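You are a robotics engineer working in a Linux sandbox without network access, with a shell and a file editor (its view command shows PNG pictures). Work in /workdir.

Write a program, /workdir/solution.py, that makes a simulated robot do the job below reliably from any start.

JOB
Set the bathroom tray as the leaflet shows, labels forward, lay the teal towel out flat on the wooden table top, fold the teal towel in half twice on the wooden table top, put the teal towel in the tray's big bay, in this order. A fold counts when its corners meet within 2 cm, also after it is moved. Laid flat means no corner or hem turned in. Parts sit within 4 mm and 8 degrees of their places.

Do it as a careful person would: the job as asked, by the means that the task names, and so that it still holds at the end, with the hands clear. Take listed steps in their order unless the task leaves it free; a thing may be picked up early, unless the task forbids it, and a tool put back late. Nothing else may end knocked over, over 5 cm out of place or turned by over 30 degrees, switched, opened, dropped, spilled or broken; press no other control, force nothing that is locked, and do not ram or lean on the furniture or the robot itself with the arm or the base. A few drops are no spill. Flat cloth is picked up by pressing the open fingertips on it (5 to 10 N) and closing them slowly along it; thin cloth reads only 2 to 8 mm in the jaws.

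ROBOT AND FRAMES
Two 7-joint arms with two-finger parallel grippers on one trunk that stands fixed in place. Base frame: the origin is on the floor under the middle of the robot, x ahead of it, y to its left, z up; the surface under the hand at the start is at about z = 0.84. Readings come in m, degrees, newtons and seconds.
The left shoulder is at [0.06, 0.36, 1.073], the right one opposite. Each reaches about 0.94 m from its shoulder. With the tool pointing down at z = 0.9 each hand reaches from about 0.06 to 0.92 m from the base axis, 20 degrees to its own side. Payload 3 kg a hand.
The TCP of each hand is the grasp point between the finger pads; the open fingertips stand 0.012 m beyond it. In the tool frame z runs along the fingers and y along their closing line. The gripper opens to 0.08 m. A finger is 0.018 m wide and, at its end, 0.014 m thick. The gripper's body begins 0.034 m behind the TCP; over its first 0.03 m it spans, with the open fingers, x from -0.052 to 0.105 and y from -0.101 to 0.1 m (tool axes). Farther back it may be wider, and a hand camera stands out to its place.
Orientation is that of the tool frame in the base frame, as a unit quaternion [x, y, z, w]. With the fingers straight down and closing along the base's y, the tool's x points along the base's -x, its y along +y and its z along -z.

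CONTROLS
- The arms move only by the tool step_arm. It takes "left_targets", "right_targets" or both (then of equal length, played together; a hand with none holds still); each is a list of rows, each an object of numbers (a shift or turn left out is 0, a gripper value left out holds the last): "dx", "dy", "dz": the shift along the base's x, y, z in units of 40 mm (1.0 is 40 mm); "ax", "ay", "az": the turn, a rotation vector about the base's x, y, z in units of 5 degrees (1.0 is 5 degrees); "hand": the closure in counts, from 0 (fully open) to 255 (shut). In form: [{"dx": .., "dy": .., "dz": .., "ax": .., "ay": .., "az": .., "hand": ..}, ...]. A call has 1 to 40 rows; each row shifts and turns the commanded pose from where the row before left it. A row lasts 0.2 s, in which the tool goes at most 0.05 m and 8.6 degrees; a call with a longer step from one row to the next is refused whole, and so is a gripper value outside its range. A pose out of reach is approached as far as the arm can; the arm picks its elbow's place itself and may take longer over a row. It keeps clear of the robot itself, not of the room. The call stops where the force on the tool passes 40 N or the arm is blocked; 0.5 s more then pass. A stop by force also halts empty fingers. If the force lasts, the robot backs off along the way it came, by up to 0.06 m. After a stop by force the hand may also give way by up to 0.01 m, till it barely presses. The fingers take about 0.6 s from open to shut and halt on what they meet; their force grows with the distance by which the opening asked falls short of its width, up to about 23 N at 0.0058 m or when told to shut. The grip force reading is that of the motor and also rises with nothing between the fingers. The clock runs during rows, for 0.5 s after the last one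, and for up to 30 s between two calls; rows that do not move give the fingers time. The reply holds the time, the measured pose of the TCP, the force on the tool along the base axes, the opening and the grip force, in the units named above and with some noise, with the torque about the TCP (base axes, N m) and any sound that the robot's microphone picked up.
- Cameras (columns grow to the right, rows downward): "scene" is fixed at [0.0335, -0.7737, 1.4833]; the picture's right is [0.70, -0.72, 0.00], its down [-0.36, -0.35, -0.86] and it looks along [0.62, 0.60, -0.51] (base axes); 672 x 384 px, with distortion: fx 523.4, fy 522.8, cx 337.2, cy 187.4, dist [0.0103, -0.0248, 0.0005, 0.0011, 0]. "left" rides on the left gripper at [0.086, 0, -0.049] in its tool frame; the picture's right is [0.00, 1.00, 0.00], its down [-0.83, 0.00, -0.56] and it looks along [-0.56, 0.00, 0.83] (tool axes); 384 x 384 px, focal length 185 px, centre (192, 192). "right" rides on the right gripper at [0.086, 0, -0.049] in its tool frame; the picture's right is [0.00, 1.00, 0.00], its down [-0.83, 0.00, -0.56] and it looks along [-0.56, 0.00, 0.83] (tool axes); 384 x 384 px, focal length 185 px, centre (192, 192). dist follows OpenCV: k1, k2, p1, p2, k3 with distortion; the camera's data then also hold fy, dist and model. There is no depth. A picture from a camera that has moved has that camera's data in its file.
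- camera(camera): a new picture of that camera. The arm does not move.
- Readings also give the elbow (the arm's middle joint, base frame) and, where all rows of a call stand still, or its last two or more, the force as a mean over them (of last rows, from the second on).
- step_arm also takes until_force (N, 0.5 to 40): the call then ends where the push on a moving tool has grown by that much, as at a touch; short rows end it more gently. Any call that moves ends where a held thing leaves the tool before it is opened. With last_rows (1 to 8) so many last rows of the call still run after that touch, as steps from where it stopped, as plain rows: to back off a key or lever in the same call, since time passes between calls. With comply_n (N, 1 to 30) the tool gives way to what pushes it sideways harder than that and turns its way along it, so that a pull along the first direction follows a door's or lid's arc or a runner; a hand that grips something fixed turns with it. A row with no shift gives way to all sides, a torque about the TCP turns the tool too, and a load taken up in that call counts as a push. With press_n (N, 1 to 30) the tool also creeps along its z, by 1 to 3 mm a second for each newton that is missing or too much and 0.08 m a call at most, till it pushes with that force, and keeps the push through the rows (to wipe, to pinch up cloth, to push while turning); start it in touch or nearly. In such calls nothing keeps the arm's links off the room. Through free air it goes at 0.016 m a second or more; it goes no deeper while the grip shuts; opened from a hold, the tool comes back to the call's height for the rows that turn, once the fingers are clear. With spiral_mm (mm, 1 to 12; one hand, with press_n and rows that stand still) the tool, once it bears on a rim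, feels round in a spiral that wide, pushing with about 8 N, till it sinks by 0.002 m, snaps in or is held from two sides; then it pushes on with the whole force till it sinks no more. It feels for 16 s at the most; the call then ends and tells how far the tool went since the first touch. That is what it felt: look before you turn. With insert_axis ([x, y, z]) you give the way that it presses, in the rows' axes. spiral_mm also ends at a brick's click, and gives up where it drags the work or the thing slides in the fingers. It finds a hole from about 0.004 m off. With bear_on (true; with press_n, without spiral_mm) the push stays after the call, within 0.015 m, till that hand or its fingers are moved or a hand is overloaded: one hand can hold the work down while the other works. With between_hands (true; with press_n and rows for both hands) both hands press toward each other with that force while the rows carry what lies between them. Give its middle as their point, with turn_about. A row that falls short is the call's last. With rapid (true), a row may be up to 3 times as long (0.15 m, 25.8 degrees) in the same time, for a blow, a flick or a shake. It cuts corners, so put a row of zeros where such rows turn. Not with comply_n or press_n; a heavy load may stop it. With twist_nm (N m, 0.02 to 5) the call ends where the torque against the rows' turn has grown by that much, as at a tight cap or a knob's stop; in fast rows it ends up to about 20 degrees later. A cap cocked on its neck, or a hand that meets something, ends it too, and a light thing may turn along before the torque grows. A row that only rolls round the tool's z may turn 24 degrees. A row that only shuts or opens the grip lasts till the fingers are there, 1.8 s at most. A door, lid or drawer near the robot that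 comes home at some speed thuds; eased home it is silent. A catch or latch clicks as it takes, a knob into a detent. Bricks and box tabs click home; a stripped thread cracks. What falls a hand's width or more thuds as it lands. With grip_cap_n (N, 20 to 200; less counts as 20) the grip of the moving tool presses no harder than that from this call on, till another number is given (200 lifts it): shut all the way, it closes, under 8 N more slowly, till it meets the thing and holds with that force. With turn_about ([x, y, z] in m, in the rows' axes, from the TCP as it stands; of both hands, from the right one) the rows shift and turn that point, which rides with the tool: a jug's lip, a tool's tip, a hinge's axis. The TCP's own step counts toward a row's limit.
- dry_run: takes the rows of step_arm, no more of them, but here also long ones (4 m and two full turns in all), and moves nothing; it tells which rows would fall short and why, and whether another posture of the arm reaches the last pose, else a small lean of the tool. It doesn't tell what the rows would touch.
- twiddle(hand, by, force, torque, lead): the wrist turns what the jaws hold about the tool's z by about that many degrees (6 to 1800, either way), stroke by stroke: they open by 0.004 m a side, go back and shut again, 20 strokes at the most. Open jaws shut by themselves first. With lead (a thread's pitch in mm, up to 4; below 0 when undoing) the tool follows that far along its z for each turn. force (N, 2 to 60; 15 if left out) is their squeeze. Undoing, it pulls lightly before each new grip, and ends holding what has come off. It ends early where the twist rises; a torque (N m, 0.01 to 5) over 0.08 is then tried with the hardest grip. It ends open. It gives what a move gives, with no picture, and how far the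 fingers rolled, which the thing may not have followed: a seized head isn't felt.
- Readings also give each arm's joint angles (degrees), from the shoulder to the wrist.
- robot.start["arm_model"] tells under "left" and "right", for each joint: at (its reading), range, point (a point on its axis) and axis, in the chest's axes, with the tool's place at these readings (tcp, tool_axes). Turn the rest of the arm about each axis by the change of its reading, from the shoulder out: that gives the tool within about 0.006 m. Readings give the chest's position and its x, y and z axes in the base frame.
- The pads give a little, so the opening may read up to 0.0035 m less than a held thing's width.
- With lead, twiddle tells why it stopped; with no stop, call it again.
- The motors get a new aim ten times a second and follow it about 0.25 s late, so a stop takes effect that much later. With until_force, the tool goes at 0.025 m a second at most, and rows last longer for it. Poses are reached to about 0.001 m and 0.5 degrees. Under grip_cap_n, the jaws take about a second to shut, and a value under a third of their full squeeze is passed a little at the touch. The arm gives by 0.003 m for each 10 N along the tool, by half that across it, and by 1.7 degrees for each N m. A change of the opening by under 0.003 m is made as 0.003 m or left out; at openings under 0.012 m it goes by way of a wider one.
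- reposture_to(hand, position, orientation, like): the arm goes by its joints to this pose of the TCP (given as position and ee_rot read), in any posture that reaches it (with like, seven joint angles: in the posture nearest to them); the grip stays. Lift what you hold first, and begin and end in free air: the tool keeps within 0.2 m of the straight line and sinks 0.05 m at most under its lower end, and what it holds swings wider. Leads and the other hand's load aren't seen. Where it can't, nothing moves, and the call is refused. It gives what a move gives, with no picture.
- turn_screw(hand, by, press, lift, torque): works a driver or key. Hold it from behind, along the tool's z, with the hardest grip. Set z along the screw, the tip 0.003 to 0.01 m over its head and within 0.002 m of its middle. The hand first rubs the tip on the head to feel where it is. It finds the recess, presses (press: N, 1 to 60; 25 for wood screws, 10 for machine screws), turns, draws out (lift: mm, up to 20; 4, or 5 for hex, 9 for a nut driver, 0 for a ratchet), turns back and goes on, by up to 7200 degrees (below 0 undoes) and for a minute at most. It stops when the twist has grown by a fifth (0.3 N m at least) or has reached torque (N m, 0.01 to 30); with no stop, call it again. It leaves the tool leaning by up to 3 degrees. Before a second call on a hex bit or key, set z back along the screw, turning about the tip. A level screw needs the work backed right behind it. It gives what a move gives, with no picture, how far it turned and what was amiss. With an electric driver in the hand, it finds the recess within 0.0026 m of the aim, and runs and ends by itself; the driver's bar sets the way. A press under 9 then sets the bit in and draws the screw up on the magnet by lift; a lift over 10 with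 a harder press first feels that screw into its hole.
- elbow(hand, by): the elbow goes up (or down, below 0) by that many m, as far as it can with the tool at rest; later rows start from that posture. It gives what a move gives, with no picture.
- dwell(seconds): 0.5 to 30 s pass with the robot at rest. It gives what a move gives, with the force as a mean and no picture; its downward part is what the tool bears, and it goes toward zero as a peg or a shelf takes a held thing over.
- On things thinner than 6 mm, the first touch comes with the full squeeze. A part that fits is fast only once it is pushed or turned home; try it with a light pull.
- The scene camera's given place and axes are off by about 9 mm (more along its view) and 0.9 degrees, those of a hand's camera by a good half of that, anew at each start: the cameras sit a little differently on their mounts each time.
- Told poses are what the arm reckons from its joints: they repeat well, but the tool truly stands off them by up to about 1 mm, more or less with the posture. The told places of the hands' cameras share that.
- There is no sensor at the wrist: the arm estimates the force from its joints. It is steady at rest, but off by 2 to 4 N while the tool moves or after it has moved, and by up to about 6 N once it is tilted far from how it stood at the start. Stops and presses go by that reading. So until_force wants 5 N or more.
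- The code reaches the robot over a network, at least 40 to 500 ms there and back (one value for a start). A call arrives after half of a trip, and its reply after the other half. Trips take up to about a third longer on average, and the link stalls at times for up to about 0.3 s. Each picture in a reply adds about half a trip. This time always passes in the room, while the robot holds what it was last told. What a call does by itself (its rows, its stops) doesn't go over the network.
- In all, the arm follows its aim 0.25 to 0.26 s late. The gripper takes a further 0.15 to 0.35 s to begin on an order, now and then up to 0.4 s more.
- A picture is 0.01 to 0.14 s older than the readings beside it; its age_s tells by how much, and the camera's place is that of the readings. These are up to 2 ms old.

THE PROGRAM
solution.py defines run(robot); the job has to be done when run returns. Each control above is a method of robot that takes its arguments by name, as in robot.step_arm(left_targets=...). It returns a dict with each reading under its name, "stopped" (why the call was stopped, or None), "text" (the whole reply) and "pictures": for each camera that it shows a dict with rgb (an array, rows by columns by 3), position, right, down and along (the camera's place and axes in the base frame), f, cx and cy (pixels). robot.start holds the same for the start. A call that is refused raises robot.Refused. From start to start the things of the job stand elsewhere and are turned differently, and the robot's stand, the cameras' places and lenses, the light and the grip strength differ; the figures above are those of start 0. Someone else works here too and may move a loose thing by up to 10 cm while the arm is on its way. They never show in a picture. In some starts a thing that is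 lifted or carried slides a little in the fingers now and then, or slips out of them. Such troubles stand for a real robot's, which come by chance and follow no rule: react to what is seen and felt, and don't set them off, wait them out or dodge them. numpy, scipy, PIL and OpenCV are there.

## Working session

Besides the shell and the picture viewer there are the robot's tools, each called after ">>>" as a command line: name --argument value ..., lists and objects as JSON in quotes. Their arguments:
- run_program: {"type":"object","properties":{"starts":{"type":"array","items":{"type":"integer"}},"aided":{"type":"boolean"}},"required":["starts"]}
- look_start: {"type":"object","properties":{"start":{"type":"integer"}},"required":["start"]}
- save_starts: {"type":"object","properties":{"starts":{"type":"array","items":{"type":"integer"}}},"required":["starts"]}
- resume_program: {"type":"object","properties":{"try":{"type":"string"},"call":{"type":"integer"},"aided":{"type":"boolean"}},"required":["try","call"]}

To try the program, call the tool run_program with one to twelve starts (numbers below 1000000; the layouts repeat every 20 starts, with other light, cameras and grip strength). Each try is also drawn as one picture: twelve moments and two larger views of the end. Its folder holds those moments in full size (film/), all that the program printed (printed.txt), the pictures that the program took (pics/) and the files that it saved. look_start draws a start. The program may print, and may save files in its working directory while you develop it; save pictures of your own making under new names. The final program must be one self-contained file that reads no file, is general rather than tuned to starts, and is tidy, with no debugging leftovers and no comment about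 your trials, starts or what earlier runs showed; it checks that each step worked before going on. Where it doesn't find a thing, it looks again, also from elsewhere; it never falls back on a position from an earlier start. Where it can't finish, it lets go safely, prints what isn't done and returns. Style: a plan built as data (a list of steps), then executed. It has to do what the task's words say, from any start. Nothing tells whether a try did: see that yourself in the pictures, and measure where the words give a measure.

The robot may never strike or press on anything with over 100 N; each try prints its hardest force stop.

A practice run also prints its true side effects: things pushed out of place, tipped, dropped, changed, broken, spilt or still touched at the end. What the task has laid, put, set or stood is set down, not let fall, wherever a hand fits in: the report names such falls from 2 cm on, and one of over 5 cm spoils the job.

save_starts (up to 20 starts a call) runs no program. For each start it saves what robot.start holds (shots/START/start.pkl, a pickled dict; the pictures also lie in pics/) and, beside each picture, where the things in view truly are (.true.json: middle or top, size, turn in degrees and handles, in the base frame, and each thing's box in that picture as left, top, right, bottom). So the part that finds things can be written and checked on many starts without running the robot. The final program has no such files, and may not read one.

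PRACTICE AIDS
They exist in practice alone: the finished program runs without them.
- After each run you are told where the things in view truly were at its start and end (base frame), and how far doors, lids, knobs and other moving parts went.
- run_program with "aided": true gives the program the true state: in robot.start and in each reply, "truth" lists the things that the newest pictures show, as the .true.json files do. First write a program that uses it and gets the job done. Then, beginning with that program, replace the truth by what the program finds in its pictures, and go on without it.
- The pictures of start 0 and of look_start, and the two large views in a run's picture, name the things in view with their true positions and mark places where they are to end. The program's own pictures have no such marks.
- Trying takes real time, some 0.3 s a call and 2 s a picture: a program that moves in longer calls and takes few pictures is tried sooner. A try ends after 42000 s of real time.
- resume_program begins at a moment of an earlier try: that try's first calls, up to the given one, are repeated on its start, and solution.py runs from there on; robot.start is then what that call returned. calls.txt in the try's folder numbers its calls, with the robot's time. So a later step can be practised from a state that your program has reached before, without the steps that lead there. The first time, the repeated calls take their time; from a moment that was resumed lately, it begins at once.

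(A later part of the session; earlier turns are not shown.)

>>> run_program --starts '[1076,1096,1060,1061,1062,1063,1065,1067,1068,1069,1070,1074]' --aided true

```text
start 1076: the program ran to its end; ended at 526 s after 283 calls; force stops 0; side effects: none; picture: runs/060_start1076/film.png
truly, at the start (base frame, m): shampoo refill middle [0.54, -0.145, 0.894], turned -60.0 degrees; shower gel refill middle [0.521, -0.028, 0.894], turned 88.0 degrees; body lotion refill middle [0.54, -0.088, 0.894], turned -70.0 degrees; tooth mug middle [0.45, -0.04, 0.887], turned -90.0 degrees; china soap dish middle [0.455, -0.132, 0.856], turned -10.0 degrees; lemon soap middle [0.367, -0.055, 0.856], turned -102.0 degrees; mug cover middle [0.365, -0.14, 0.854], turned -90.0 degrees; teal towel middle [0.461, -0.437, 0.86], its own corners [[0.541, -0.348, 0.843], [0.467, -0.422, 0.843], [0.289, -0.402, 0.843], [0.469, -0.599, 0.843]], 35% lying open; wooden table top top [0.695, -0.45, 0.84], turned -90.0 degrees; tray's big bay top [0.455, -0.086, 0.846], turned -90.0 degrees; wooden bathroom tray middle [0.455, -0.04, 0.855], turned -90.0 degrees; stud press lever middle [0.806, -0.09, 1.162], turned to -0.0 degrees (shut 0.0, open 38.0); face towel middle [0.72, 0.23, 1.039], its own corners [[0.852, 0.164, 1.037], [0.851, 0.169, 1.042], [0.59, 0.17, 1.043], [0.591, 0.166, 1.037]], 52% lying open; laundry scale pan middle [0.72, 0.23, 1.035], slid to 0.0003 (shut 0.0, open 0.03); yellow t-shirt middle [0.418, 0.257, 0.89], its own corners (two of the hem, then the upper outer ends) [[0.41, 0.337, 0.858], [0.421, 0.265, 0.857], [0.32, 0.208, 0.857], [0.494, 0.312, 0.857]], the middle of its top edge [0.394, 0.17, 0.864], 20% lying open; small blue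 tub middle [0.409, 0.261, 0.894], turned -90.0 degrees
truly, at the end (base frame, m): shampoo refill middle [0.565, 0.059, 0.894], turned -91.0 degrees; shower gel refill middle [0.523, 0.06, 0.894], turned -92.0 degrees; body lotion refill middle [0.48, 0.06, 0.894], turned -91.0 degrees; tooth mug middle [0.427, 0.059, 0.887], turned -120.0 degrees; china soap dish middle [0.352, 0.06, 0.872], turned 90.0 degrees; lemon soap middle [0.352, 0.059, 0.883], turned -90.0 degrees; mug cover middle [0.427, 0.059, 0.923], turned -90.0 degrees; teal towel middle [0.461, -0.083, 0.858], its own corners [[0.556, -0.019, 0.849], [0.57, -0.024, 0.851], [0.568, -0.031, 0.858], [0.566, -0.039, 0.864]], 26% lying open; wooden table top top [0.695, -0.45, 0.84], turned -90.0 degrees; tray's big bay top [0.455, -0.085, 0.846], turned -90.0 degrees; small cream tub middle [0.422, 0.451, 0.902], turned -90.0 degrees; yellow t-shirt middle [0.418, 0.257, 0.89], its own corners (two of the hem, then the upper outer ends) [[0.41, 0.337, 0.858], [0.421, 0.265, 0.857], [0.32, 0.208, 0.857], [0.494, 0.312, 0.857]], the middle of its top edge [0.394, 0.17, 0.864], 20% lying open; small blue tub middle [0.409, 0.261, 0.894], turned -90.0 degrees
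truly, parts that move: stud press lever turns from 0 (shut) to 38 (open) degrees: -0 at the start, -0 to -0 on the way, -0 at the end; laundry scale pan slides from 0 (shut) to 30 (open) mm: 0.3 at the start, 0.1 to 0.3 on the way, 0.1 at the end; stud press ram slides from 0 (shut) to 46 (open) mm: -0 at the start, -0 to -0 on the way, -0 at the end; spray bottle trigger turns from 0 (shut) to 20 (open) degrees: -0 at the start, -0 to -0 on the way, -0 at the end; bag sealer arm turns from 0 (shut) to 24 (open) degrees: -0 at the start, -0 to -0 on the way, -0 at the end

start 1096: the program ran to its end; ended at 501 s after 274 calls; force stops 0; side effects: none; picture: runs/060_start1096/film.png
truly, at the start (base frame, m): shampoo refill middle [0.54, -0.145, 0.894], turned -60.0 degrees; shower gel refill middle [0.521, -0.028, 0.894], turned 88.0 degrees; body lotion refill middle [0.54, -0.088, 0.894], turned -70.0 degrees; tooth mug middle [0.45, -0.04, 0.887], turned -90.0 degrees; china soap dish middle [0.455, -0.132, 0.856], turned -10.0 degrees; lemon soap middle [0.367, -0.055, 0.856], turned -102.0 degrees; mug cover middle [0.365, -0.14, 0.854], turned -90.0 degrees; teal towel middle [0.461, -0.437, 0.86], its own corners [[0.541, -0.348, 0.843], [0.467, -0.422, 0.843], [0.289, -0.402, 0.843], [0.469, -0.599, 0.843]], 35% lying open; wooden table top top [0.695, -0.45, 0.84], turned -90.0 degrees; tray's big bay top [0.455, -0.086, 0.846], turned -90.0 degrees; stud press lever middle [0.806, -0.09, 1.162], turned to -0.0 degrees (shut 0.0, open 38.0); wooden bathroom tray middle [0.455, -0.04, 0.855], turned -90.0 degrees; face towel middle [0.72, 0.23, 1.039], its own corners [[0.852, 0.164, 1.037], [0.851, 0.169, 1.042], [0.59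, 0.17, 1.043], [0.591, 0.166, 1.037]], 52% lying open; laundry scale pan middle [0.72, 0.23, 1.035], slid to 0.0003 (shut 0.0, open 0.03); film sleeve middle [0.6, -0.75, 0.84], its own corners [[0.66, -0.83, 0.84], [0.66, -0.67, 0.84], [0.54, -0.67, 0.84], [0.54, -0.83, 0.84]], 100% lying open; yellow t-shirt middle [0.418, 0.257, 0.89], its own corners (two of the hem, then the upper outer ends) [[0.41, 0.337, 0.858], [0.421, 0.265, 0.857], [0.32, 0.208, 0.857], [0.494, 0.312, 0.857]], the middle of its top edge [0.394, 0.17, 0.864], 20% lying open
truly, at the end (base frame, m): shampoo refill middle [0.564, 0.059, 0.894], turned -90.0 degrees; shower gel refill middle [0.522, 0.06, 0.894], turned -89.0 degrees; body lotion refill middle [0.481, 0.06, 0.894], turned -91.0 degrees; tooth mug middle [0.426, 0.059, 0.887], turned -45.0 degrees; china soap dish middle [0.352, 0.059, 0.872], turned 90.0 degrees; lemon soap middle [0.35, 0.06, 0.883], turned -90.0 degrees; mug cover middle [0.426, 0.06, 0.923], turned -90.0 degrees; teal towel middle [0.466, -0.088, 0.858], its own corners [[0.562, -0.025, 0.849], [0.574, -0.025, 0.853], [0.57, -0.03, 0.86], [0.568, -0.029, 0.867]], 26% lying open; wooden table top top [0.695, -0.45, 0.84], turned -90.0 degrees; tray's big bay top [0.455, -0.085, 0.846], turned -90.0 degrees; yellow t-shirt middle [0.418, 0.257, 0.89], its own corners (two of the hem, then the upper outer ends) [[0.41, 0.337, 0.858], [0.421, 0.265, 0.857], [0.32, 0.208, 0.857], [0.494, 0.312, 0.857]], the middle of its top edge [0.394, 0.17, 0.864], 20% lying open; small blue tub middle [0.409, 0.261, 0.894], turned -90.0 degrees
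truly, parts that move: stud press lever turns from 0 (shut) to 38 (open) degrees: -0 at the start, -0 to -0 on the way, -0 at the end; laundry scale pan slides from 0 (shut) to 30 (open) mm: 0.3 at the start, 0.2 to 0.3 on the way, 0.2 at the end; stud press ram slides from 0 (shut) to 46 (open) mm: -0 at the start, -0 to -0 on the way, -0 at the end; spray bottle trigger turns from 0 (shut) to 20 (open) degrees: -0 at the start, -0 to -0 on the way, -0 at the end; bag sealer arm turns from 0 (shut) to 24 (open) degrees: -0 at the start, -0 to -0 on the way, -0 at the end

start 1060: the program ran to its end; ended at 464 s after 246 calls; force stops 0; side effects: none; picture: runs/060_start1060/film.png
truly, at the start (base frame, m): shampoo refill middle [0.64, 0.005, 0.894], turned -60.0 degrees; shower gel refill middle [0.64, 0.12, 0.894], turned -125.0 degrees; body lotion refill middle [0.64, 0.062, 0.894], turned -70.0 degrees; tooth mug middle [0.55, 0.11, 0.887], turned -90.0 degrees; china soap dish middle [0.555, 0.018, 0.856], turned -10.0 degrees; lemon soap middle [0.467, 0.095, 0.856], turned -102.0 degrees; mug cover middle [0.465, 0.01, 0.854], turned -90.0 degrees; teal towel middle [0.561, -0.287, 0.86], its own corners [[0.641, -0.198, 0.843], [0.567, -0.272, 0.843], [0.389, -0.252, 0.843], [0.569, -0.449, 0.843]], 35% lying open; wooden table top top [0.795, -0.3, 0.84], turned -90.0 degrees; tray's big bay top [0.555, 0.064, 0.846], turned -90.0 degrees; wooden bathroom tray middle [0.555, 0.11, 0.855], turned -90.0 degrees; yellow t-shirt middle [0.518, 0.407, 0.89], its own corners (two of the hem, then the upper outer ends) [[0.51, 0.487, 0.858], [0.521, 0.415, 0.857], [0.42, 0.358, 0.857], [0.594, 0.462, 0.857]], the middle of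 its top edge [0.494, 0.319, 0.864], 20% lying open; small blue tub middle [0.509, 0.411, 0.894], turned -90.0 degrees; face towel middle [0.82, 0.38, 1.039], its own corners [[0.952, 0.313, 1.037], [0.951, 0.318, 1.042], [0.69, 0.32, 1.043], [0.691, 0.316, 1.037]], 52% lying open; laundry scale pan middle [0.82, 0.38, 1.035], slid to 0.0003 (shut 0.0, open 0.03); bathroom tray leaflet middle [0.895, -0.425, 0.973], turned -90.0 degrees
truly, at the end (base frame, m): shampoo refill middle [0.666, 0.209, 0.894], turned -90.0 degrees; tooth mug middle [0.526, 0.207, 0.887], turned -45.0 degrees; china soap dish middle [0.451, 0.208, 0.872], turned 90.0 degrees; lemon soap middle [0.451, 0.208, 0.883], turned -90.0 degrees; mug cover middle [0.527, 0.207, 0.923], turned -84.0 degrees; teal towel middle [0.562, 0.06, 0.858], its own corners [[0.663, 0.128, 0.855], [0.662, 0.124, 0.849], [0.657, 0.125, 0.866], [0.675, 0.118, 0.856]], 27% lying open; wooden table top top [0.795, -0.3, 0.84], turned -90.0 degrees; tray's big bay top [0.555, 0.064, 0.846], turned -90.0 degrees; small blue tub middle [0.509, 0.411, 0.894], turned -90.0 degrees; small cream tub middle [0.522, 0.601, 0.902], turned -90.0 degrees
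truly, parts that move: laundry scale pan slides from 0 (shut) to 30 (open) mm: 0.3 at the start, 0.3 to 0.3 on the way, 0.3 at the end; stud press ram slides from 0 (shut) to 46 (open) mm: -0 at the start, -0 to -0 on the way, -0 at the end; spray bottle trigger turns from 0 (shut) to 20 (open) degrees: -0 at the start, -0 to -0 on the way, -0 at the end; bag sealer arm turns from 0 (shut) to 24 (open) degrees: -0 at the start, -0 to -0 on the way, -0 at the end

start 1061: the program ran to its end; ended at 453 s after 247 calls; force stops 0; side effects: none; picture: runs/060_start1061/film.png
truly, at the start (base frame, m): shampoo refill middle [0.514, -0.16, 0.888], turned 31.0 degrees; shower gel refill middle [0.523, 0.019, 0.894], turned 11.0 degrees; body lotion refill middle [0.541, -0.073, 0.894], turned 133.0 degrees; tooth mug middle [0.456, 0.024, 0.887], turned 69.0 degrees; china soap dish middle [0.455, -0.082, 0.856], turned -10.0 degrees; lemon soap middle [0.367, -0.005, 0.856], turned -102.0 degrees; mug cover middle [0.365, -0.09, 0.854], turned -90.0 degrees; teal towel middle [0.461, -0.387, 0.86], its own corners [[0.541, -0.298, 0.843], [0.467, -0.372, 0.843], [0.289, -0.352, 0.843], [0.469, -0.549, 0.843]], 35% lying open; wooden table top top [0.695, -0.4, 0.84], turned -90.0 degrees; tray's big bay top [0.455, -0.036, 0.846], turned -90.0 degrees; wooden bathroom tray middle [0.455, 0.01, 0.855], turned -90.0 degrees; yellow t-shirt middle [0.418, 0.307, 0.89], its own corners (two of the hem, then the upper outer ends) [[0.41, 0.387, 0.858], [0.421, 0.315, 0.857], [0.32, 0.258, 0.857], [0.494, 0.362, 0.857]], the middle of its top edge [0.394, 0.22, 0.864], 20% lying open; bathroom tray leaflet middle [0.795, -0.525, 0.973], turned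 -90.0 degrees; film sleeve middle [0.6, -0.7, 0.84], its own corners [[0.66, -0.78, 0.84], [0.66, -0.62, 0.84], [0.54, -0.62, 0.84], [0.54, -0.78, 0.84]], 100% lying open; small blue tub middle [0.409, 0.311, 0.894], turned -90.0 degrees
truly, at the end (base frame, m): china soap dish middle [0.351, 0.109, 0.872], turned 90.0 degrees; lemon soap middle [0.353, 0.108, 0.883], turned -90.0 degrees; mug cover middle [0.427, 0.108, 0.923], turned -45.0 degrees; teal towel middle [0.462, -0.037, 0.858], its own corners [[0.564, 0.031, 0.855], [0.561, 0.03, 0.849], [0.561, 0.015, 0.869], [0.574, 0.02, 0.857]], 26% lying open; wooden table top top [0.695, -0.4, 0.84], turned -90.0 degrees; tray's big bay top [0.455, -0.036, 0.846], turned -90.0 degrees; small cream tub middle [0.422, 0.501, 0.902], turned -90.0 degrees; yellow t-shirt middle [0.418, 0.307, 0.89], its own corners (two of the hem, then the upper outer ends) [[0.41, 0.387, 0.858], [0.421, 0.315, 0.857], [0.32, 0.258, 0.857], [0.494, 0.362, 0.857]], the middle of its top edge [0.394, 0.22, 0.864], 20% lying open; small blue tub middle [0.409, 0.311, 0.894], turned -90.0 degrees
truly, parts that move: laundry scale pan slides from 0 (shut) to 30 (open) mm: 0.3 at the start, 0.3 to 0.3 on the way, 0.3 at the end; stud press ram slides from 0 (shut) to 46 (open) mm: -0 at the start, -0 to -0 on the way, -0 at the end; spray bottle trigger turns from 0 (shut) to 20 (open) degrees: -0 at the start, -0 to -0 on the way, -0 at the end; bag sealer arm turns from 0 (shut) to 24 (open) degrees: -0 at the start, -0 to -0 on the way, -0 at the end

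start 1062: the program ran to its end; ended at 448 s after 258 calls; force stops 0; side effects: none; picture: runs/060_start1062/film.png
truly, at the start (base frame, m): shampoo refill middle [0.54, -0.095, 0.894], turned -60.0 degrees; shower gel refill middle [0.54, 0.02, 0.894], turned -125.0 degrees; body lotion refill middle [0.54, -0.038, 0.894], turned -70.0 degrees; tooth mug middle [0.466, 0.023, 0.887], turned -28.0 degrees; china soap dish middle [0.455, -0.082, 0.856], turned -10.0 degrees; lemon soap middle [0.367, -0.005, 0.856], turned -102.0 degrees; mug cover middle [0.365, -0.09, 0.854], turned -90.0 degrees; teal towel middle [0.461, -0.387, 0.86], its own corners [[0.541, -0.298, 0.843], [0.467, -0.372, 0.843], [0.289, -0.352, 0.843], [0.469, -0.549, 0.843]], 35% lying open; wooden table top top [0.695, -0.4, 0.84], turned -90.0 degrees; tray's big bay top [0.455, -0.036, 0.846], turned -90.0 degrees; wooden bathroom tray middle [0.455, 0.01, 0.855], turned -90.0 degrees; film sleeve middle [0.6, -0.7, 0.84], its own corners [[0.66, -0.78, 0.84], [0.66, -0.62, 0.84], [0.54, -0.62, 0.84], [0.54, -0.78, 0.84]], 100% lying open
truly, at the end (base frame, m): shampoo refill middle [0.566, 0.108, 0.894], turned -89.0 degrees; shower gel refill middle [0.522, 0.108, 0.894], turned -89.0 degrees; body lotion refill middle [0.481, 0.109, 0.894], turned -91.0 degrees; tooth mug middle [0.427, 0.108, 0.887], turned -31.0 degrees; china soap dish middle [0.351, 0.107, 0.872], turned 90.0 degrees; lemon soap middle [0.352, 0.108, 0.883], turned -90.0 degrees; mug cover middle [0.428, 0.108, 0.923], turned -90.0 degrees; teal towel middle [0.46, -0.037, 0.857], its own corners [[0.56, 0.029, 0.854], [0.556, 0.034, 0.849], [0.556, 0.02, 0.869], [0.572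, 0.021, 0.856]], 27% lying open; wooden table top top [0.695, -0.4, 0.84], turned -90.0 degrees; tray's big bay top [0.455, -0.036, 0.846], turned -90.0 degrees; yellow t-shirt middle [0.418, 0.307, 0.89], its own corners (two of the hem, then the upper outer ends) [[0.41, 0.387, 0.858], [0.421, 0.315, 0.857], [0.32, 0.258, 0.857], [0.494, 0.362, 0.857]], the middle of its top edge [0.394, 0.22, 0.864], 20% lying open; small blue tub middle [0.409, 0.311, 0.894], turned -90.0 degrees
truly, parts that move: stud press lever turns from 0 (shut) to 38 (open) degrees: -0 at the start, -0 to -0 on the way, -0 at the end; laundry scale pan slides from 0 (shut) to 30 (open) mm: 0.3 at the start, 0.3 to 0.3 on the way, 0.3 at the end; stud press ram slides from 0 (shut) to 46 (open) mm: -0 at the start, -0 to -0 on the way, -0 at the end; bag sealer arm turns from 0 (shut) to 24 (open) degrees: -0 at the start, -0 to -0 on the way, -0 at the end

start 1063: the program ran to its end; ended at 498 s after 261 calls; force stops 0; side effects: none; picture: runs/060_start1063/film.png
truly, at the start (base frame, m): shampoo refill middle [0.532, -0.163, 0.888], turned 2.0 degrees; shower gel refill middle [0.561, 0.02, 0.894], turned 81.0 degrees; body lotion refill middle [0.59, -0.038, 0.894], turned -70.0 degrees; tooth mug middle [0.5, 0.01, 0.887], turned -90.0 degrees; china soap dish middle [0.505, -0.082, 0.856], turned -10.0 degrees; lemon soap middle [0.417, -0.005, 0.856], turned -102.0 degrees; mug cover middle [0.401, -0.095, 0.854], turned 75.0 degrees; teal towel middle [0.511, -0.387, 0.86], its own corners [[0.591, -0.298, 0.843], [0.517, -0.372, 0.843], [0.339, -0.352, 0.843], [0.519, -0.549, 0.843]], 35% lying open; wooden table top top [0.745, -0.4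, 0.84], turned -90.0 degrees; tray's big bay top [0.505, -0.036, 0.846], turned -90.0 degrees; stud press lever middle [0.856, -0.04, 1.162], turned to -0.0 degrees (shut 0.0, open 38.0); face towel middle [0.77, 0.28, 1.039], its own corners [[0.902, 0.214, 1.037], [0.901, 0.219, 1.042], [0.64, 0.22, 1.043], [0.641, 0.216, 1.037]], 52% lying open; laundry scale pan middle [0.77, 0.28, 1.035], slid to 0.0003 (shut 0.0, open 0.03); wooden bathroom tray middle [0.505, 0.01, 0.855], turned -90.0 degrees; stud press ram middle [0.905, -0.04, 0.986], slid to -0.0 (shut 0.0, open 0.046); press stud middle [0.78, -0.025, 0.842], turned 90.0 degrees
truly, at the end (base frame, m): shampoo refill middle [0.615, 0.108, 0.894], turned -90.0 degrees; shower gel refill middle [0.573, 0.108, 0.894], turned -93.0 degrees; body lotion refill middle [0.53, 0.107, 0.894], turned -93.0 degrees; tooth mug middle [0.476, 0.107, 0.887], turned -45.0 degrees; china soap dish middle [0.4, 0.108, 0.872], turned 90.0 degrees; lemon soap middle [0.4, 0.108, 0.883], turned -90.0 degrees; mug cover middle [0.476, 0.108, 0.923], turned 120.0 degrees; teal towel middle [0.516, -0.039, 0.857], its own corners [[0.618, 0.026, 0.854], [0.614, 0.03, 0.849], [0.613, 0.021, 0.866], [0.627, 0.022, 0.857]], 27% lying open; wooden table top top [0.745, -0.4, 0.84], turned -90.0 degrees; tray's big bay top [0.505, -0.036, 0.846], turned -90.0 degrees; yellow t-shirt middle [0.468, 0.307, 0.89], its own corners (two of the hem, then the upper outer ends) [[0.46, 0.387, 0.858], [0.471, 0.316, 0.857], [0.37, 0.258, 0.857], [0.544, 0.362, 0.857]], the middle of its top edge [0.444, 0.22, 0.864], 20% lying open; small blue tub middle [0.459, 0.311, 0.894], turned -90.0 degrees
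truly, parts that move: stud press lever turns from 0 (shut) to 38 (open) degrees: -0 at the start, -0 to -0 on the way, -0 at the end; laundry scale pan slides from 0 (shut) to 30 (open) mm: 0.3 at the start, 0.3 to 0.3 on the way, 0.3 at the end; stud press ram slides from 0 (shut) to 46 (open) mm: -0 at the start, -0 to -0 on the way, -0 at the end; spray bottle trigger turns from 0 (shut) to 20 (open) degrees: -0 at the start, -0 to -0 on the way, -0 at the end; bag sealer arm turns from 0 (shut) to 24 (open) degrees: -0 at the start, -0 to -0 on the way, -0 at the end

start 1065: the program ran to its end; ended at 419 s after 233 calls; force stops 0; side effects: none; picture: runs/060_start1065/film.png
truly, at the start (base frame, m): shampoo refill middle [0.59, -0.045, 0.894], turned -60.0 degrees; shower gel refill middle [0.506, -0.112, 0.888], turned 104.0 degrees; body lotion refill middle [0.59, 0.012, 0.894], turned -70.0 degrees; tooth mug middle [0.541, 0.08, 0.887], turned -167.0 degrees; china soap dish middle [0.505, -0.032, 0.856], turned -10.0 degrees; lemon soap middle [0.417, 0.045, 0.856], turned -102.0 degrees; mug cover middle [0.415, -0.04, 0.854], turned -90.0 degrees; teal towel middle [0.511, -0.337, 0.86], its own corners [[0.591, -0.248, 0.843], [0.517, -0.322, 0.843], [0.339, -0.302, 0.843], [0.519, -0.499, 0.843]], 35% lying open; wooden table top top [0.745, -0.35, 0.84], turned -90.0 degrees; tray's big bay top [0.505, 0.014, 0.846], turned -90.0 degrees; wooden bathroom tray middle [0.505, 0.06, 0.855], turned -90.0 degrees; face towel middle [0.77, 0.33, 1.039], its own corners [[0.902, 0.264, 1.037], [0.901, 0.269, 1.042], [0.64, 0.27, 1.043], [0.641, 0.266, 1.037]], 52% lying open; laundry scale pan middle [0.77, 0.33, 1.035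], slid to 0.0003 (shut 0.0, open 0.03); stud press lever middle [0.856, 0.01, 1.162], turned to -0.0 degrees (shut 0.0, open 38.0); press stud middle [0.78, 0.025, 0.842], turned 90.0 degrees; laundry scale middle [0.766, 0.33, 0.915], turned -90.0 degrees
truly, at the end (base frame, m): shampoo refill middle [0.614, 0.158, 0.894], turned -88.0 degrees; shower gel refill middle [0.572, 0.159, 0.894], turned -89.0 degrees; body lotion refill middle [0.53, 0.158, 0.894], turned -90.0 degrees; tooth mug middle [0.477, 0.158, 0.887], turned -121.0 degrees; china soap dish middle [0.4, 0.159, 0.872], turned 90.0 degrees; lemon soap middle [0.4, 0.157, 0.883], turned -90.0 degrees; mug cover middle [0.477, 0.158, 0.923], turned -90.0 degrees; teal towel middle [0.508, 0.013, 0.857], its own corners [[0.608, 0.079, 0.854], [0.608, 0.073, 0.849], [0.603, 0.076, 0.871], [0.618, 0.069, 0.856]], 26% lying open; wooden table top top [0.745, -0.35, 0.84], turned -90.0 degrees; tray's big bay top [0.505, 0.014, 0.846], turned -90.0 degrees; yellow t-shirt middle [0.468, 0.357, 0.89], its own corners (two of the hem, then the upper outer ends) [[0.46, 0.437, 0.858], [0.471, 0.366, 0.857], [0.37, 0.308, 0.857], [0.544, 0.412, 0.857]], the middle of its top edge [0.444, 0.27, 0.864], 20% lying open; small blue tub middle [0.459, 0.361, 0.894], turned -90.0 degrees
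truly, parts that move: laundry scale pan slides from 0 (shut) to 30 (open) mm: 0.3 at the start, 0.3 to 0.3 on the way, 0.3 at the end; stud press lever turns from 0 (shut) to 38 (open) degrees: -0 at the start, -0 to -0 on the way, -0 at the end; stud press ram slides from 0 (shut) to 46 (open) mm: -0 at the start, -0 to -0 on the way, -0 at the end; spray bottle trigger turns from 0 (shut) to 20 (open) degrees: -0 at the start, -0 to -0 on the way, -0 at the end; bag sealer arm turns from 0 (shut) to 24 (open) degrees: -0 at the start, -0 to -0 on the way, -0 at the end

start 1067: the program ran to its end; ended at 475 s after 250 calls; force stops 0; side effects: none; picture: runs/060_start1067/film.png
truly, at the start (base frame, m): shampoo refill middle [0.629, -0.134, 0.894], turned -60.0 degrees; shower gel refill middle [0.645, -0.051, 0.894], turned 66.0 degrees; body lotion refill middle [0.516, -0.208, 0.888], turned -154.0 degrees; tooth mug middle [0.55, -0.04, 0.887], turned -90.0 degrees; china soap dish middle [0.555, -0.132, 0.856], turned -10.0 degrees; lemon soap middle [0.467, -0.055, 0.856], turned -102.0 degrees; mug cover middle [0.465, -0.14, 0.854], turned -90.0 degrees; teal towel middle [0.561, -0.437, 0.86], its own corners [[0.641, -0.348, 0.843], [0.567, -0.422, 0.843], [0.389, -0.402, 0.843], [0.569, -0.599, 0.843]], 35% lying open; wooden table top top [0.795, -0.45, 0.84], turned -90.0 degrees; small cream tub middle [0.522, 0.451, 0.902], turned -90.0 degrees; yellow t-shirt middle [0.518, 0.257, 0.89], its own corners (two of the hem, then the upper outer ends) [[0.51, 0.337, 0.858], [0.521, 0.266, 0.857], [0.42, 0.208, 0.857], [0.594, 0.312, 0.857]], the middle of its top edge [0.494, 0.17, 0.864], 20% lying open; small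 blue tub middle [0.509, 0.261, 0.894], turned -90.0 degrees; film sleeve middle [0.7, -0.75, 0.84], its own corners [[0.76, -0.83, 0.84], [0.76, -0.67, 0.84], [0.64, -0.67, 0.84], [0.64, -0.83, 0.84]], 100% lying open; face towel middle [0.82, 0.23, 1.039], its own corners [[0.952, 0.164, 1.037], [0.951, 0.169, 1.042], [0.69, 0.17, 1.043], [0.691, 0.166, 1.037]], 52% lying open; laundry scale pan middle [0.82, 0.23, 1.035], slid to 0.0003 (shut 0.0, open 0.03)
truly, at the end (base frame, m): shampoo refill middle [0.663, 0.059, 0.894], turned -90.0 degrees; shower gel refill middle [0.621, 0.059, 0.894], turned -89.0 degrees; body lotion refill middle [0.581, 0.06, 0.894], turned -90.0 degrees; tooth mug middle [0.525, 0.058, 0.887], turned -119.0 degrees; china soap dish middle [0.45, 0.058, 0.872], turned 90.0 degrees; teal towel middle [0.563, -0.083, 0.858], its own corners [[0.673, -0.026, 0.854], [0.664, -0.023, 0.849], [0.67, -0.039, 0.866], [0.671, -0.031, 0.86]], 25% lying open; wooden table top top [0.795, -0.45, 0.84], turned -90.0 degrees; tray's big bay top [0.555, -0.086, 0.846], turned -90.0 degrees; small cream tub middle [0.522, 0.451, 0.902], turned -90.0 degrees; yellow t-shirt middle [0.518, 0.257, 0.89], its own corners (two of the hem, then the upper outer ends) [[0.51, 0.337, 0.858], [0.521, 0.266, 0.857], [0.42, 0.208, 0.857], [0.594, 0.312, 0.857]], the middle of its top edge [0.494, 0.17, 0.864], 20% lying open; small blue tub middle [0.509, 0.261, 0.894], turned -90.0 degrees
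truly, parts that move: laundry scale pan slides from 0 (shut) to 30 (open) mm: 0.3 at the start, 0.3 to 0.3 on the way, 0.3 at the end; stud press lever turns from 0 (shut) to 38 (open) degrees: -0 at the start, -0 to -0 on the way, -0 at the end; stud press ram slides from 0 (shut) to 46 (open) mm: -0 at the start, -0 to -0 on the way, -0 at the end; bag sealer arm turns from 0 (shut) to 24 (open) degrees: -0 at the start, -0 to -0 on the way, -0 at the end

start 1068: the program ran to its end; ended at 500 s after 292 calls; force stops 0; side effects: none; picture: runs/060_start1068/film.png
truly, at the start (base frame, m): shampoo refill middle [0.54, -0.045, 0.894], turned -60.0 degrees; shower gel refill middle [0.514, 0.067, 0.894], turned 22.0 degrees; body lotion refill middle [0.54, 0.012, 0.894], turned -70.0 degrees; tooth mug middle [0.45, 0.06, 0.887], turned -90.0 degrees; china soap dish middle [0.455, -0.032, 0.856], turned -10.0 degrees; lemon soap middle [0.367, 0.045, 0.856], turned -102.0 degrees; mug cover middle [0.365, -0.04, 0.854], turned -90.0 degrees; teal towel middle [0.461, -0.337, 0.86], its own corners [[0.541, -0.248, 0.843], [0.467, -0.322, 0.843], [0.289, -0.302, 0.843], [0.469, -0.499, 0.843]], 35% lying open; wooden table top top [0.695, -0.35, 0.84], turned -90.0 degrees; tray's big bay top [0.455, 0.014, 0.846], turned -90.0 degrees; wooden bathroom tray middle [0.455, 0.06, 0.855], turned -90.0 degrees; stud press lever middle [0.806, 0.01, 1.162], turned to -0.0 degrees (shut 0.0, open 38.0); press stud middle [0.73, 0.025, 0.842], turned 90.0 degrees; press stud middle [0.73, -0.01, 0.842], turned 90.0 degrees; press stud middle [0.73, -0.045, 0.842], turned 90.0 degrees; press stud middle [0.73, -0.08, 0.842], turned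 90.0 degrees
truly, at the end (base frame, m): shampoo refill middle [0.563, 0.16, 0.894], turned -90.0 degrees; shower gel refill middle [0.522, 0.16, 0.894], turned -90.0 degrees; body lotion refill middle [0.479, 0.16, 0.894], turned -95.0 degrees; tooth mug middle [0.427, 0.159, 0.887], turned -45.0 degrees; china soap dish middle [0.351, 0.159, 0.872], turned 90.0 degrees; lemon soap middle [0.35, 0.159, 0.883], turned -90.0 degrees; mug cover middle [0.426, 0.158, 0.923], turned -90.0 degrees; teal towel middle [0.46, 0.017, 0.857], its own corners [[0.563, 0.084, 0.854], [0.559, 0.081, 0.849], [0.556, 0.074, 0.866], [0.568, 0.074, 0.859]], 26% lying open; wooden table top top [0.695, -0.35, 0.84], turned -90.0 degrees; tray's big bay top [0.455, 0.015, 0.846], turned -90.0 degrees; small cream tub middle [0.422, 0.551, 0.902], turned -90.0 degrees; yellow t-shirt middle [0.418, 0.357, 0.89], its own corners (two of the hem, then the upper outer ends) [[0.41, 0.437, 0.858], [0.421, 0.365, 0.857], [0.32, 0.308, 0.857], [0.494, 0.412, 0.857]], the middle of its top edge [0.394, 0.27, 0.864], 20% lying open; small blue tub middle [0.409, 0.361, 0.894], turned -90.0 degrees; face towel middle [0.72, 0.33, 1.039], its own corners [[0.852, 0.264, 1.037], [0.851, 0.269, 1.042], [0.59, 0.27, 1.043], [0.591, 0.266, 1.037]], 52% lying open; laundry scale pan middle [0.72, 0.33, 1.035], slid to 0.0003 (shut 0.0, open 0.03)
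truly, parts that move: stud press lever turns from 0 (shut) to 38 (open) degrees: -0 at the start, -0 to -0 on the way, -0 at the end; laundry scale pan slides from 0 (shut) to 30 (open) mm: 0.3 at the start, 0.3 to 0.3 on the way, 0.3 at the end; stud press ram slides from 0 (shut) to 46 (open) mm: -0 at the start, -0 to -0 on the way, -0 at the end; spray bottle trigger turns from 0 (shut) to 20 (open) degrees: -0 at the start, -0 to -0 on the way, -0 at the end

start 1069: the program ran to its end; ended at 483 s after 268 calls; force stops 1, the hardest at 40 N; side effects: none; picture: runs/060_start1069/film.png
truly, at the start (base frame, m): shampoo refill middle [0.64, -0.005, 0.894], turned 19.0 degrees; shower gel refill middle [0.596, 0.069, 0.894], turned -143.0 degrees; body lotion refill middle [0.632, -0.109, 0.888], turned -169.0 degrees; tooth mug middle [0.497, 0.069, 0.887], turned -76.0 degrees; china soap dish middle [0.555, -0.032, 0.856], turned -10.0 degrees; lemon soap middle [0.444, -0.14, 0.85], turned -18.0 degrees; mug cover middle [0.465, -0.04, 0.854], turned -90.0 degrees; teal towel middle [0.561, -0.337, 0.86], its own corners [[0.641, -0.248, 0.843], [0.567, -0.322, 0.843], [0.389, -0.302, 0.843], [0.569, -0.499, 0.843]], 35% lying open; wooden table top top [0.795, -0.35, 0.84], turned -90.0 degrees; tray's big bay top [0.555, 0.014, 0.846], turned -90.0 degrees; stud press lever middle [0.906, 0.01, 1.162], turned to -0.0 degrees (shut 0.0, open 38.0); face towel middle [0.82, 0.33, 1.039], its own corners [[0.952, 0.263, 1.037], [0.951, 0.268, 1.042], [0.69, 0.27, 1.043], [0.691, 0.266, 1.037]], 52% lying open; laundry scale pan middle [0.82, 0.33, 1.035], slid to 0.0003 (shut 0.0, open 0.03); wooden bathroom tray middle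 [0.555, 0.06, 0.855], turned -90.0 degrees; stud press ram middle [0.955, 0.01, 0.986], slid to -0.0 (shut 0.0, open 0.046); press stud middle [0.83, 0.025, 0.842], turned 90.0 degrees
truly, at the end (base frame, m): shampoo refill middle [0.666, 0.159, 0.894], turned -90.0 degrees; shower gel refill middle [0.623, 0.159, 0.894], turned -88.0 degrees; body lotion refill middle [0.581, 0.159, 0.894], turned -91.0 degrees; tooth mug middle [0.528, 0.158, 0.887], turned -31.0 degrees; china soap dish middle [0.451, 0.158, 0.872], turned 90.0 degrees; lemon soap middle [0.453, 0.16, 0.883], turned -90.0 degrees; mug cover middle [0.528, 0.158, 0.923], turned -44.0 degrees; teal towel middle [0.56, 0.012, 0.858], its own corners [[0.662, 0.077, 0.855], [0.66, 0.074, 0.849], [0.662, 0.066, 0.866], [0.67, 0.068, 0.859]], 26% lying open; wooden table top top [0.795, -0.35, 0.84], turned -90.0 degrees; tray's big bay top [0.555, 0.014, 0.846], turned -90.0 degrees; yellow t-shirt middle [0.518, 0.357, 0.89], its own corners (two of the hem, then the upper outer ends) [[0.51, 0.437, 0.858], [0.521, 0.365, 0.857], [0.42, 0.308, 0.857], [0.594, 0.412, 0.857]], the middle of its top edge [0.494, 0.269, 0.864], 20% lying open; small blue tub middle [0.509, 0.361, 0.894], turned -90.0 degrees
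truly, parts that move: stud press lever turns from 0 (shut) to 38 (open) degrees: -0 at the start, -0 to -0 on the way, -0 at the end; laundry scale pan slides from 0 (shut) to 30 (open) mm: 0.3 at the start, 0.3 to 0.3 on the way, 0.3 at the end; stud press ram slides from 0 (shut) to 46 (open) mm: -0 at the start, -0 to -0 on the way, -0 at the end; spray bottle trigger turns from 0 (shut) to 20 (open) degrees: -0 at the start, -0 to -0 on the way, -0 at the end; bag sealer arm turns from 0 (shut) to 24 (open) degrees: -0 at the start, -0 to -0 on the way, -0 at the end

start 1070: the program ran to its end; ended at 466 s after 258 calls; force stops 1, the hardest at 40 N; side effects: none; picture: runs/060_start1070/film.png
truly, at the start (base frame, m): shampoo refill middle [0.49, -0.007, 0.888], turned 51.0 degrees; shower gel refill middle [0.591, 0.19, 0.894], turned -13.0 degrees; body lotion refill middle [0.583, 0.044, 0.894], turned 118.0 degrees; tooth mug middle [0.515, 0.175, 0.887], turned -179.0 degrees; china soap dish middle [0.505, 0.068, 0.856], turned -10.0 degrees; lemon soap middle [0.409, -0.043, 0.85], turned -155.0 degrees; mug cover middle [0.415, 0.06, 0.854], turned -90.0 degrees; teal towel middle [0.511, -0.237, 0.86], its own corners [[0.591, -0.148, 0.843], [0.517, -0.222, 0.843], [0.339, -0.202, 0.843], [0.519, -0.399, 0.843]], 35% lying open; wooden table top top [0.745, -0.25, 0.84], turned -90.0 degrees; tray's big bay top [0.505, 0.114, 0.846], turned -90.0 degrees; stud press lever middle [0.856, 0.11, 1.162], turned to -0.0 degrees (shut 0.0, open 38.0); wooden bathroom tray middle [0.505, 0.16, 0.855], turned -90.0 degrees; face towel middle [0.77, 0.43, 1.039], its own corners [[0.902, 0.363, 1.037], [0.901, 0.368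, 1.042], [0.64, 0.37, 1.043], [0.641, 0.366, 1.037]], 52% lying open; laundry scale pan middle [0.77, 0.43, 1.035], slid to 0.0003 (shut 0.0, open 0.03); yellow t-shirt middle [0.468, 0.457, 0.89], its own corners (two of the hem, then the upper outer ends) [[0.46, 0.537, 0.858], [0.471, 0.465, 0.857], [0.37, 0.408, 0.857], [0.544, 0.512, 0.857]], the middle of its top edge [0.444, 0.369, 0.864], 20% lying open; stud press ram middle [0.905, 0.11, 0.986], slid to -0.0 (shut 0.0, open 0.046)
truly, at the end (base frame, m): teal towel middle [0.504, 0.116, 0.857], its own corners [[0.606, 0.179, 0.854], [0.603, 0.18, 0.849], [0.606, 0.174, 0.865], [0.614, 0.173, 0.857]], 26% lying open; wooden table top top [0.745, -0.25, 0.84], turned -90.0 degrees
truly, parts that move: stud press lever turns from 0 (shut) to 38 (open) degrees: -0 at the start, -0 to -0 on the way, -0 at the end; laundry scale pan slides from 0 (shut) to 30 (open) mm: 0.3 at the start, 0.3 to 0.3 on the way, 0.3 at the end; stud press ram slides from 0 (shut) to 46 (open) mm: -0 at the start, -0 to -0 on the way, -0 at the end; spray bottle trigger turns from 0 (shut) to 20 (open) degrees: -0 at the start, -0 to -0 on the way, -0 at the end

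start 1074: the program ran to its end; ended at 424 s after 240 calls; force stops 0; side effects: none; picture: runs/060_start1074/film.png
truly, at the start (base frame, m): shampoo refill middle [0.45, -0.059, 0.888], turned 149.0 degrees; shower gel refill middle [0.54, 0.145, 0.894], turned -111.0 degrees; body lotion refill middle [0.54, 0.062, 0.894], turned -70.0 degrees; tooth mug middle [0.45, 0.11, 0.887], turned -90.0 degrees; china soap dish middle [0.455, 0.018, 0.856], turned -10.0 degrees; lemon soap middle [0.356, 0.013, 0.856], turned 164.0 degrees; mug cover middle [0.36, -0.082, 0.848], turned -153.0 degrees; teal towel middle [0.461, -0.287, 0.86], its own corners [[0.541, -0.198, 0.843], [0.467, -0.272, 0.843], [0.289, -0.252, 0.843], [0.469, -0.449, 0.843]], 35% lying open; wooden table top top [0.695, -0.3, 0.84], turned -90.0 degrees; tray's big bay top [0.455, 0.064, 0.846], turned -90.0 degrees; wooden bathroom tray middle [0.455, 0.11, 0.855], turned -90.0 degrees; press stud middle [0.73, 0.075, 0.842], turned 90.0 degrees; press stud middle [0.73, 0.04, 0.842], turned 90.0 degrees; press stud middle [0.73, 0.005, 0.842], turned 90.0 degrees; stud press ram middle [0.855, 0.06, 0.986], slid to -0.0 (shut 0.0, open 0.046); face towel middle [0.72, 0.38, 1.039], its own corners [[0.852, 0.313, 1.037], [0.851, 0.318, 1.042], [0.59, 0.32, 1.043], [0.591, 0.316, 1.037]], 52% lying open
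truly, at the end (base frame, m): shampoo refill middle [0.566, 0.208, 0.894], turned -90.0 degrees; shower gel refill middle [0.522, 0.209, 0.894], turned -91.0 degrees; body lotion refill middle [0.482, 0.209, 0.894], turned -89.0 degrees; tooth mug middle [0.427, 0.209, 0.887], turned -45.0 degrees; china soap dish middle [0.35, 0.21, 0.872], turned 90.0 degrees; lemon soap middle [0.352, 0.208, 0.883], turned -90.0 degrees; mug cover middle [0.428, 0.209, 0.923], turned -122.0 degrees; teal towel middle [0.445, -0.277, 0.843], its own corners [[0.299, -0.481, 0.843], [0.595, -0.483, 0.843], [0.599, -0.074, 0.843], [0.305, -0.069, 0.843]], 100% lying open; wooden table top top [0.695, -0.3, 0.84], turned -90.0 degrees; tray's big bay top [0.455, 0.065, 0.846], turned -90.0 degrees; yellow t-shirt middle [0.418, 0.407, 0.89], its own corners (two of the hem, then the upper outer ends) [[0.41, 0.487, 0.858], [0.421, 0.415, 0.857], [0.32, 0.358, 0.857], [0.494, 0.462, 0.857]], the middle of its top edge [0.394, 0.319, 0.864], 20% lying open; small blue tub middle [0.409, 0.411, 0.894], turned -90.0 degrees; face towel middle [0.72, 0.38, 1.039], its own corners [[0.852, 0.313, 1.037], [0.851, 0.318, 1.042], [0.59, 0.32, 1.043], [0.591, 0.316, 1.037]], 52% lying open; laundry scale pan middle [0.72, 0.38, 1.035], slid to 0.0003 (shut 0.0, open 0.03); film sleeve middle [0.6, -0.6, 0.84], its own corners [[0.66, -0.68, 0.84], [0.66, -0.52, 0.84], [0.54, -0.52, 0.84], [0.54, -0.68, 0.84]], 100% lying open
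truly, parts that move: stud press ram slides from 0 (shut) to 46 (open) mm: -0 at the start, -0 to -0 on the way, -0 at the end; laundry scale pan slides from 0 (shut) to 30 (open) mm: 0.3 at the start, 0.3 to 0.3 on the way, 0.3 at the end
```

```bash
cd /workdir; python3 dev/st.py 60; python3 dev/st1.py 60; grep -HE '>> (setback|not done|the job)' runs/060_start*/log.txt | cut -c10-200
```

```text
60:1060 FOLD 0.0078 0.0073 -4 |  13   2 | u  -2   5  -9 v   7  -1   1 z 22 max 14
60:1060 STOW 0.0134 0.0126 -2 |  | u   1  13  -5 v   4  -6   1 z 17 max 19
60:1061 FOLD 0.0087 0.0073 -2 |  11   6 | u   0   5  -9 v   4  -4  -7 z 18 max 14
60:1061 STOW 0.0145 0.013 -3 |  | u   3  13   0 v   1 -10 -15 z 20 max 16
60:1062 FOLD 0.0077 0.0067 -2 |  12   5 | u  -3   5  -9 v   2  -5  -6 z 21 max 14
60:1062 STOW 0.0148 0.0138 -5 |  | u   4  16   0 v  -5 -13 -14 z 20 max 20
60:1063 FOLD 0.0075 0.0066 -2 |  12   4 | u  -1   4  -9 v   3  -2  -3 z 20 max 13
60:1063 STOW 0.0144 0.0132 -6 |  | u   4  13  -1 v  -4  -8  -9 z 17 max 15
60:1065 FOLD 0.0117 0.0088 -5 |  11  -1 | u   1   6  -8 v   6  -2   5 z 24 max 15
60:1065 STOW 0.0148 0.0129 -4 |  | u   0  10  -5 v   6  -4   3 z 22 max 16
60:1067 FOLD 0.0092 0.0071 -3 |  21   4 | u  -3  -5  -4 v   4   0  -9 z 18 max 13
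60:1067 STOW 0.0161 0.0132 -4 |  | u   9   7   6 v  -3  -8 -16 z 17 max 17
60:1068 FOLD 0.0089 0.0076 -0 |  10   2 | u  -4  -4 -17 v   6  -1  -3 z 20 max 17
60:1068 STOW 0.0158 0.0122 -5 |  | u   4   9  -3 v   3  -7  -7 z 17 max 12
60:1069 FOLD 0.0099 0.0076 -5 |  10   6 | u   0   3  -9 v   4  -4  -7 z 18 max 14
60:1069 STOW 0.016 0.0139 -1 |  | u   2  10   2 v   3  -6  -8 z 17 max 12
60:1070 FOLD 0.0084 0.007 -0 |  10   3 | u  -1   3  -9 v   6  -2  -3 z 18 max 12
60:1070 STOW 0.0132 0.0118 -4 |  | u   3  11   3 v  -1  -7  -6 z 16 max 13
60:1076 FOLD 0.0082 0.0074 -5 |  14   8 | u   2   4  -4 v   1  -8 -11 z 18 max 13
60:1076 STOW 0.0141 0.0127 -6 |  | u  14  12  10 v  -5 -12 -20 z 15 max 22
60:1096 FOLD 0.0083 0.0077 -3 |  12   5 | u  -1   3 -10 v   5  -4  -1 z 19 max 13
60:1096 STOW 0.015 0.0138 -7 |  | u  12   8   6 v   0  -5  -4 z 18 max 12
60:1060 flat n 410 f 409 l 292 r 299 seen n 408 f 408 z 3 3 3 3 | strip n 398 f 413 lead 13 -2 dx 2 7 z 12 16 mv [-2  2] [-3 -2] lean [0, 0] [0, 0] 5.7/4.2
60:1061 flat n 411 f 411 l 296 r 295 seen n 408 f 411 z 3 3 3 3 | strip n 402 f 414 lead 11 -1 dx 6 4 z 12 14 mv [-3  2] [ 2 -1] lean [0, 0] [0, 0] 4.3/6.1
60:1062 flat n 412 f 409 l 294 r 295 seen n 409 f 409 z 3 3 3 3 | strip n 399 f 413 lead 12 -2 dx 5 2 z 12 14 mv [-4  3] [ 0 -1] lean [0, 0] [0, 0] 6.2/4.6
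60:1063 flat n 410 f 410 l 296 r 296 seen n 410 f 411 z 3 3 3 4 | strip n 400 f 413 lead 12 -1 dx 4 2 z 14 15 mv [-2  2] [ 1 -1] lean [0, 0] [0, 0] 6.3/5.7
60:1065 flat n 410 f 408 l 291 r 298 seen n 405 f 405 z 3 3 3 3 | strip n 399 f 410 lead 11 0 dx -1 4 z 13 17 mv [-1  1] [-2 -1] lean [0, 0] [0, 0] 4.4/4.3
60:1067 flat n 417 f 408 l 293 r 293 seen n 417 f 409 z 3 3 3 3 | strip n 391 f 415 lead 21 -3 dx 4 2 z 12 18 mv [-17   5] [-1 -2] lean [0, 0] [0, 0] 4.5/4.8
60:1068 flat n 411 f 408 l 295 r 294 seen n 409 f 406 z 3 3 3 3 | strip n 397 f 412 lead 10 -5 dx 2 6 z 13 15 mv [-3  2] [-1 -2] lean [0, 0] [0, 0] 4.3/4.3
60:1069 flat n 412 f 410 l 295 r 299 seen n 409 f 412 z 3 3 3 3 | strip n 403 f 414 lead 10 -1 dx 6 4 z 13 16 mv [-6  3] [-2 -1] lean [0, 0] [0, 0] 6.2/4.8
60:1070 flat n 409 f 410 l 295 r 299 seen n 410 f 412 z 3 3 3 4 | strip n 403 f 414 lead 10 -1 dx 3 6 z 13 13 mv [-2  2] [-5 -2] lean [0, 0] [0, 0] 4.3/4.3
60:1076 flat n 415 f 412 l 296 r 290 seen n 415 f 410 z 4 7 13 12 | strip n 401 f 414 lead 14 1 dx 8 0 z 9 18 mv [-19   3] [3 1] lean [0, 0] [0, 0] 5.9/4.2
60:1096 flat n 419 f 412 l 295 r 294 seen n 421 f 414 z 5 4 12 16 | strip n 402 f 415 lead 12 -1 dx 5 3 z 11 17 mv [-3  2] [ 5 -1] lean [0, 0] [0, 0] 4.4/4.4
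start1060/log.txt:>> the job is done
start1061/log.txt:>> the job is done
start1062/log.txt:>> the job is done
start1063/log.txt:>> the job is done
start1065/log.txt:>> the job is done
start1067/log.txt:>> the job is done
start1068/log.txt:>> the job is done
start1069/log.txt:>> the job is done
start1070/log.txt:>> setback: set the soap: the soap is not in the fingers
start1070/log.txt:>> the job is done
start1074/log.txt:>> setback: fold the towel once: the right hand fell short of its goal
start1074/log.txt:>> setback: fold the towel once: the right hand fell short of its goal
start1074/log.txt:>> setback: fold the towel once: the right hand fell short of its goal
start1074/log.txt:>> setback: fold the towel once: the right hand fell short of its goal
start1074/log.txt:>> not done: fold the towel once, fold the towel again, put the towel in the bay
start1076/log.txt:>> the job is done
start1096/log.txt:>> the job is done
```

```bash
cd /workdir; sed -n '/^TAKE/,$p' runs/060_start1074/log.txt | cut -c1-260 | head -70
```

```text
TAKE short (320 -265) (457 -425)
  straighten left [-21.3, -45.0, -3.7, 142.3, -2.9, 83.0, -33.8] [22.2, -56.2, -32.0, 140.6, -26.3, 91.2, -7.4]
  straighten right [-15.3, 14.7, 25.9, 86.0, 0.5, 114.0, 12.3] [2.5, 13.4, 5.2, 86.1, 3.8, 114.1, 8.8]
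  p45 tip (-1 0) true(-1 3)
  p46 tip (2 -3) true(1 -2)
  pinch [320, -265, 855, -8, -1, 0] [458, -428, 857, 147, -15, 10]
  held 0.0048 0.004 pinch t322
DRAG_OPEN
  held 0.0044 0.004 carry t326
  held 0.0044 0.004 carry t328
  held 0.0042 0.004 carry t333
TAKE_CORNER
  p48 tip (10 -4) true(13 28)
  pinch [502, -102, 855, 16, 0, 0]
  held 0.0064 pinch t348
HANG_AND_LAY
  held 0.0042 0.004 carry t354
  stretch True 0.3546
  held 0.0042 0.004 carry t363
 p49 look t371 (299 -481 843) (595 -483 843) (599 -74 843) (305 -69 843) 1
    quad (305 -71) (302 -480) (593 -482) (599 -75) sides (410 292 406 294) bow 9 area 1198 True front 0.274 side -0.041
>> done: lay the towel flat
FOLD_ONCE
   NOTE ["right hand out of reach, approached as far as the arm can: row 10 (row 10: the arm would meet the robot's body; short by 0.021 m and 0.0 degrees)"] w 0.0498 0.05
   RAISE ['fold_once:1993', 'aim:1785', 'hover:1781', 'check:219']
>> setback: fold the towel once: the right hand fell short of its goal
   at [317, -120, 915, -90, 0, 0] [315, -430, 936, 90, 0, 0] 0.0498 0.05
LET_GO
 p51 look t380 (299 -481 843) (595 -483 843) (599 -74 843) (305 -69 843) 1
    quad (306 -71) (302 -480) (596 -483) (598 -75) sides (410 294 408 293) bow 10 area 1197 True front 0.274 side -0.041
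FOLD_ONCE
   NOTE ["right hand out of reach, approached as far as the arm can: row 10 (row 10: the arm would meet the robot's body; short by 0.021 m and 0.0 degrees)"] w 0.0498 0.05
   RAISE ['fold_once:1993', 'aim:1785', 'hover:1781', 'check:219']
>> setback: fold the towel once: the right hand fell short of its goal
   at [318, -121, 916, -90, 0, 0] [315, -430, 936, 90, 0, 0] 0.0498 0.05
LET_GO
 p53 look t390 (299 -481 843) (595 -483 843) (599 -74 843) (305 -69 843) 1
    quad (305 -71) (301 -480) (594 -482) (597 -75) sides (409 292 406 292) bow 9 area 1196 True front 0.274 side -0.041
FOLD_ONCE
   NOTE ["right hand out of reach, approached as far as the arm can: row 10 (row 10: the arm would meet the robot's body; short by 0.022 m and 0.0 degrees)"] w 0.0498 0.05
   RAISE ['fold_once:1993', 'aim:1785', 'hover:1781', 'check:219']
>> setback: fold the towel once: the right hand fell short of its goal
   at [318, -121, 914, -90, 0, 0] [314, -430, 937, 89, 0, 0] 0.0498 0.05
LET_GO
 p55 look t399 (299 -481 843) (595 -483 843) (599 -74 843) (305 -69 843) 1
    quad (306 -71) (301 -481) (596 -484) (599 -75) sides (410 294 409 293) bow 10 area 1197 True front 0.274 side -0.041
FOLD_ONCE
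   NOTE ["right hand out of reach, approached as far as the arm can: row 10 (row 10: the arm would meet the robot's body; short by 0.022 m and 0.0 degrees)"] w 0.0498 0.05
   RAISE ['fold_once:1993', 'aim:1785', 'hover:1781', 'check:219']
>> setback: fold the towel once: the right hand fell short of its goal
   at [318, -121, 916, -90, 0, 0] [315, -431, 937, 90, 0, 0] 0.0498 0.05
LET_GO
 p57 look t408 (299 -481 843) (595 -483 843) (599 -74 843) (305 -69 843) 1
    quad (305 -69) (302 -481) (594 -482) (598 -76) sides (412 292 406 293) bow 9 area 1197 True front 0.274 side -0.041
  straighten left [111.4, 53.4, -151.8, 141.5, 22.7, 88.5, -61.9] [-25.6, -45.2, -0.8, 142.6, -0.1, 82.7, -36.7]
  straighten right [-138.6, 68.1, 140.4, 138.8, -37.0, 101.2, 6.4] [-26.1, -45.0, -0.3, 142.3, -0.3, 82.9, -36.2]
>> not done: fold the towel once, fold the towel again, put the towel in the bay
END real 1897
```

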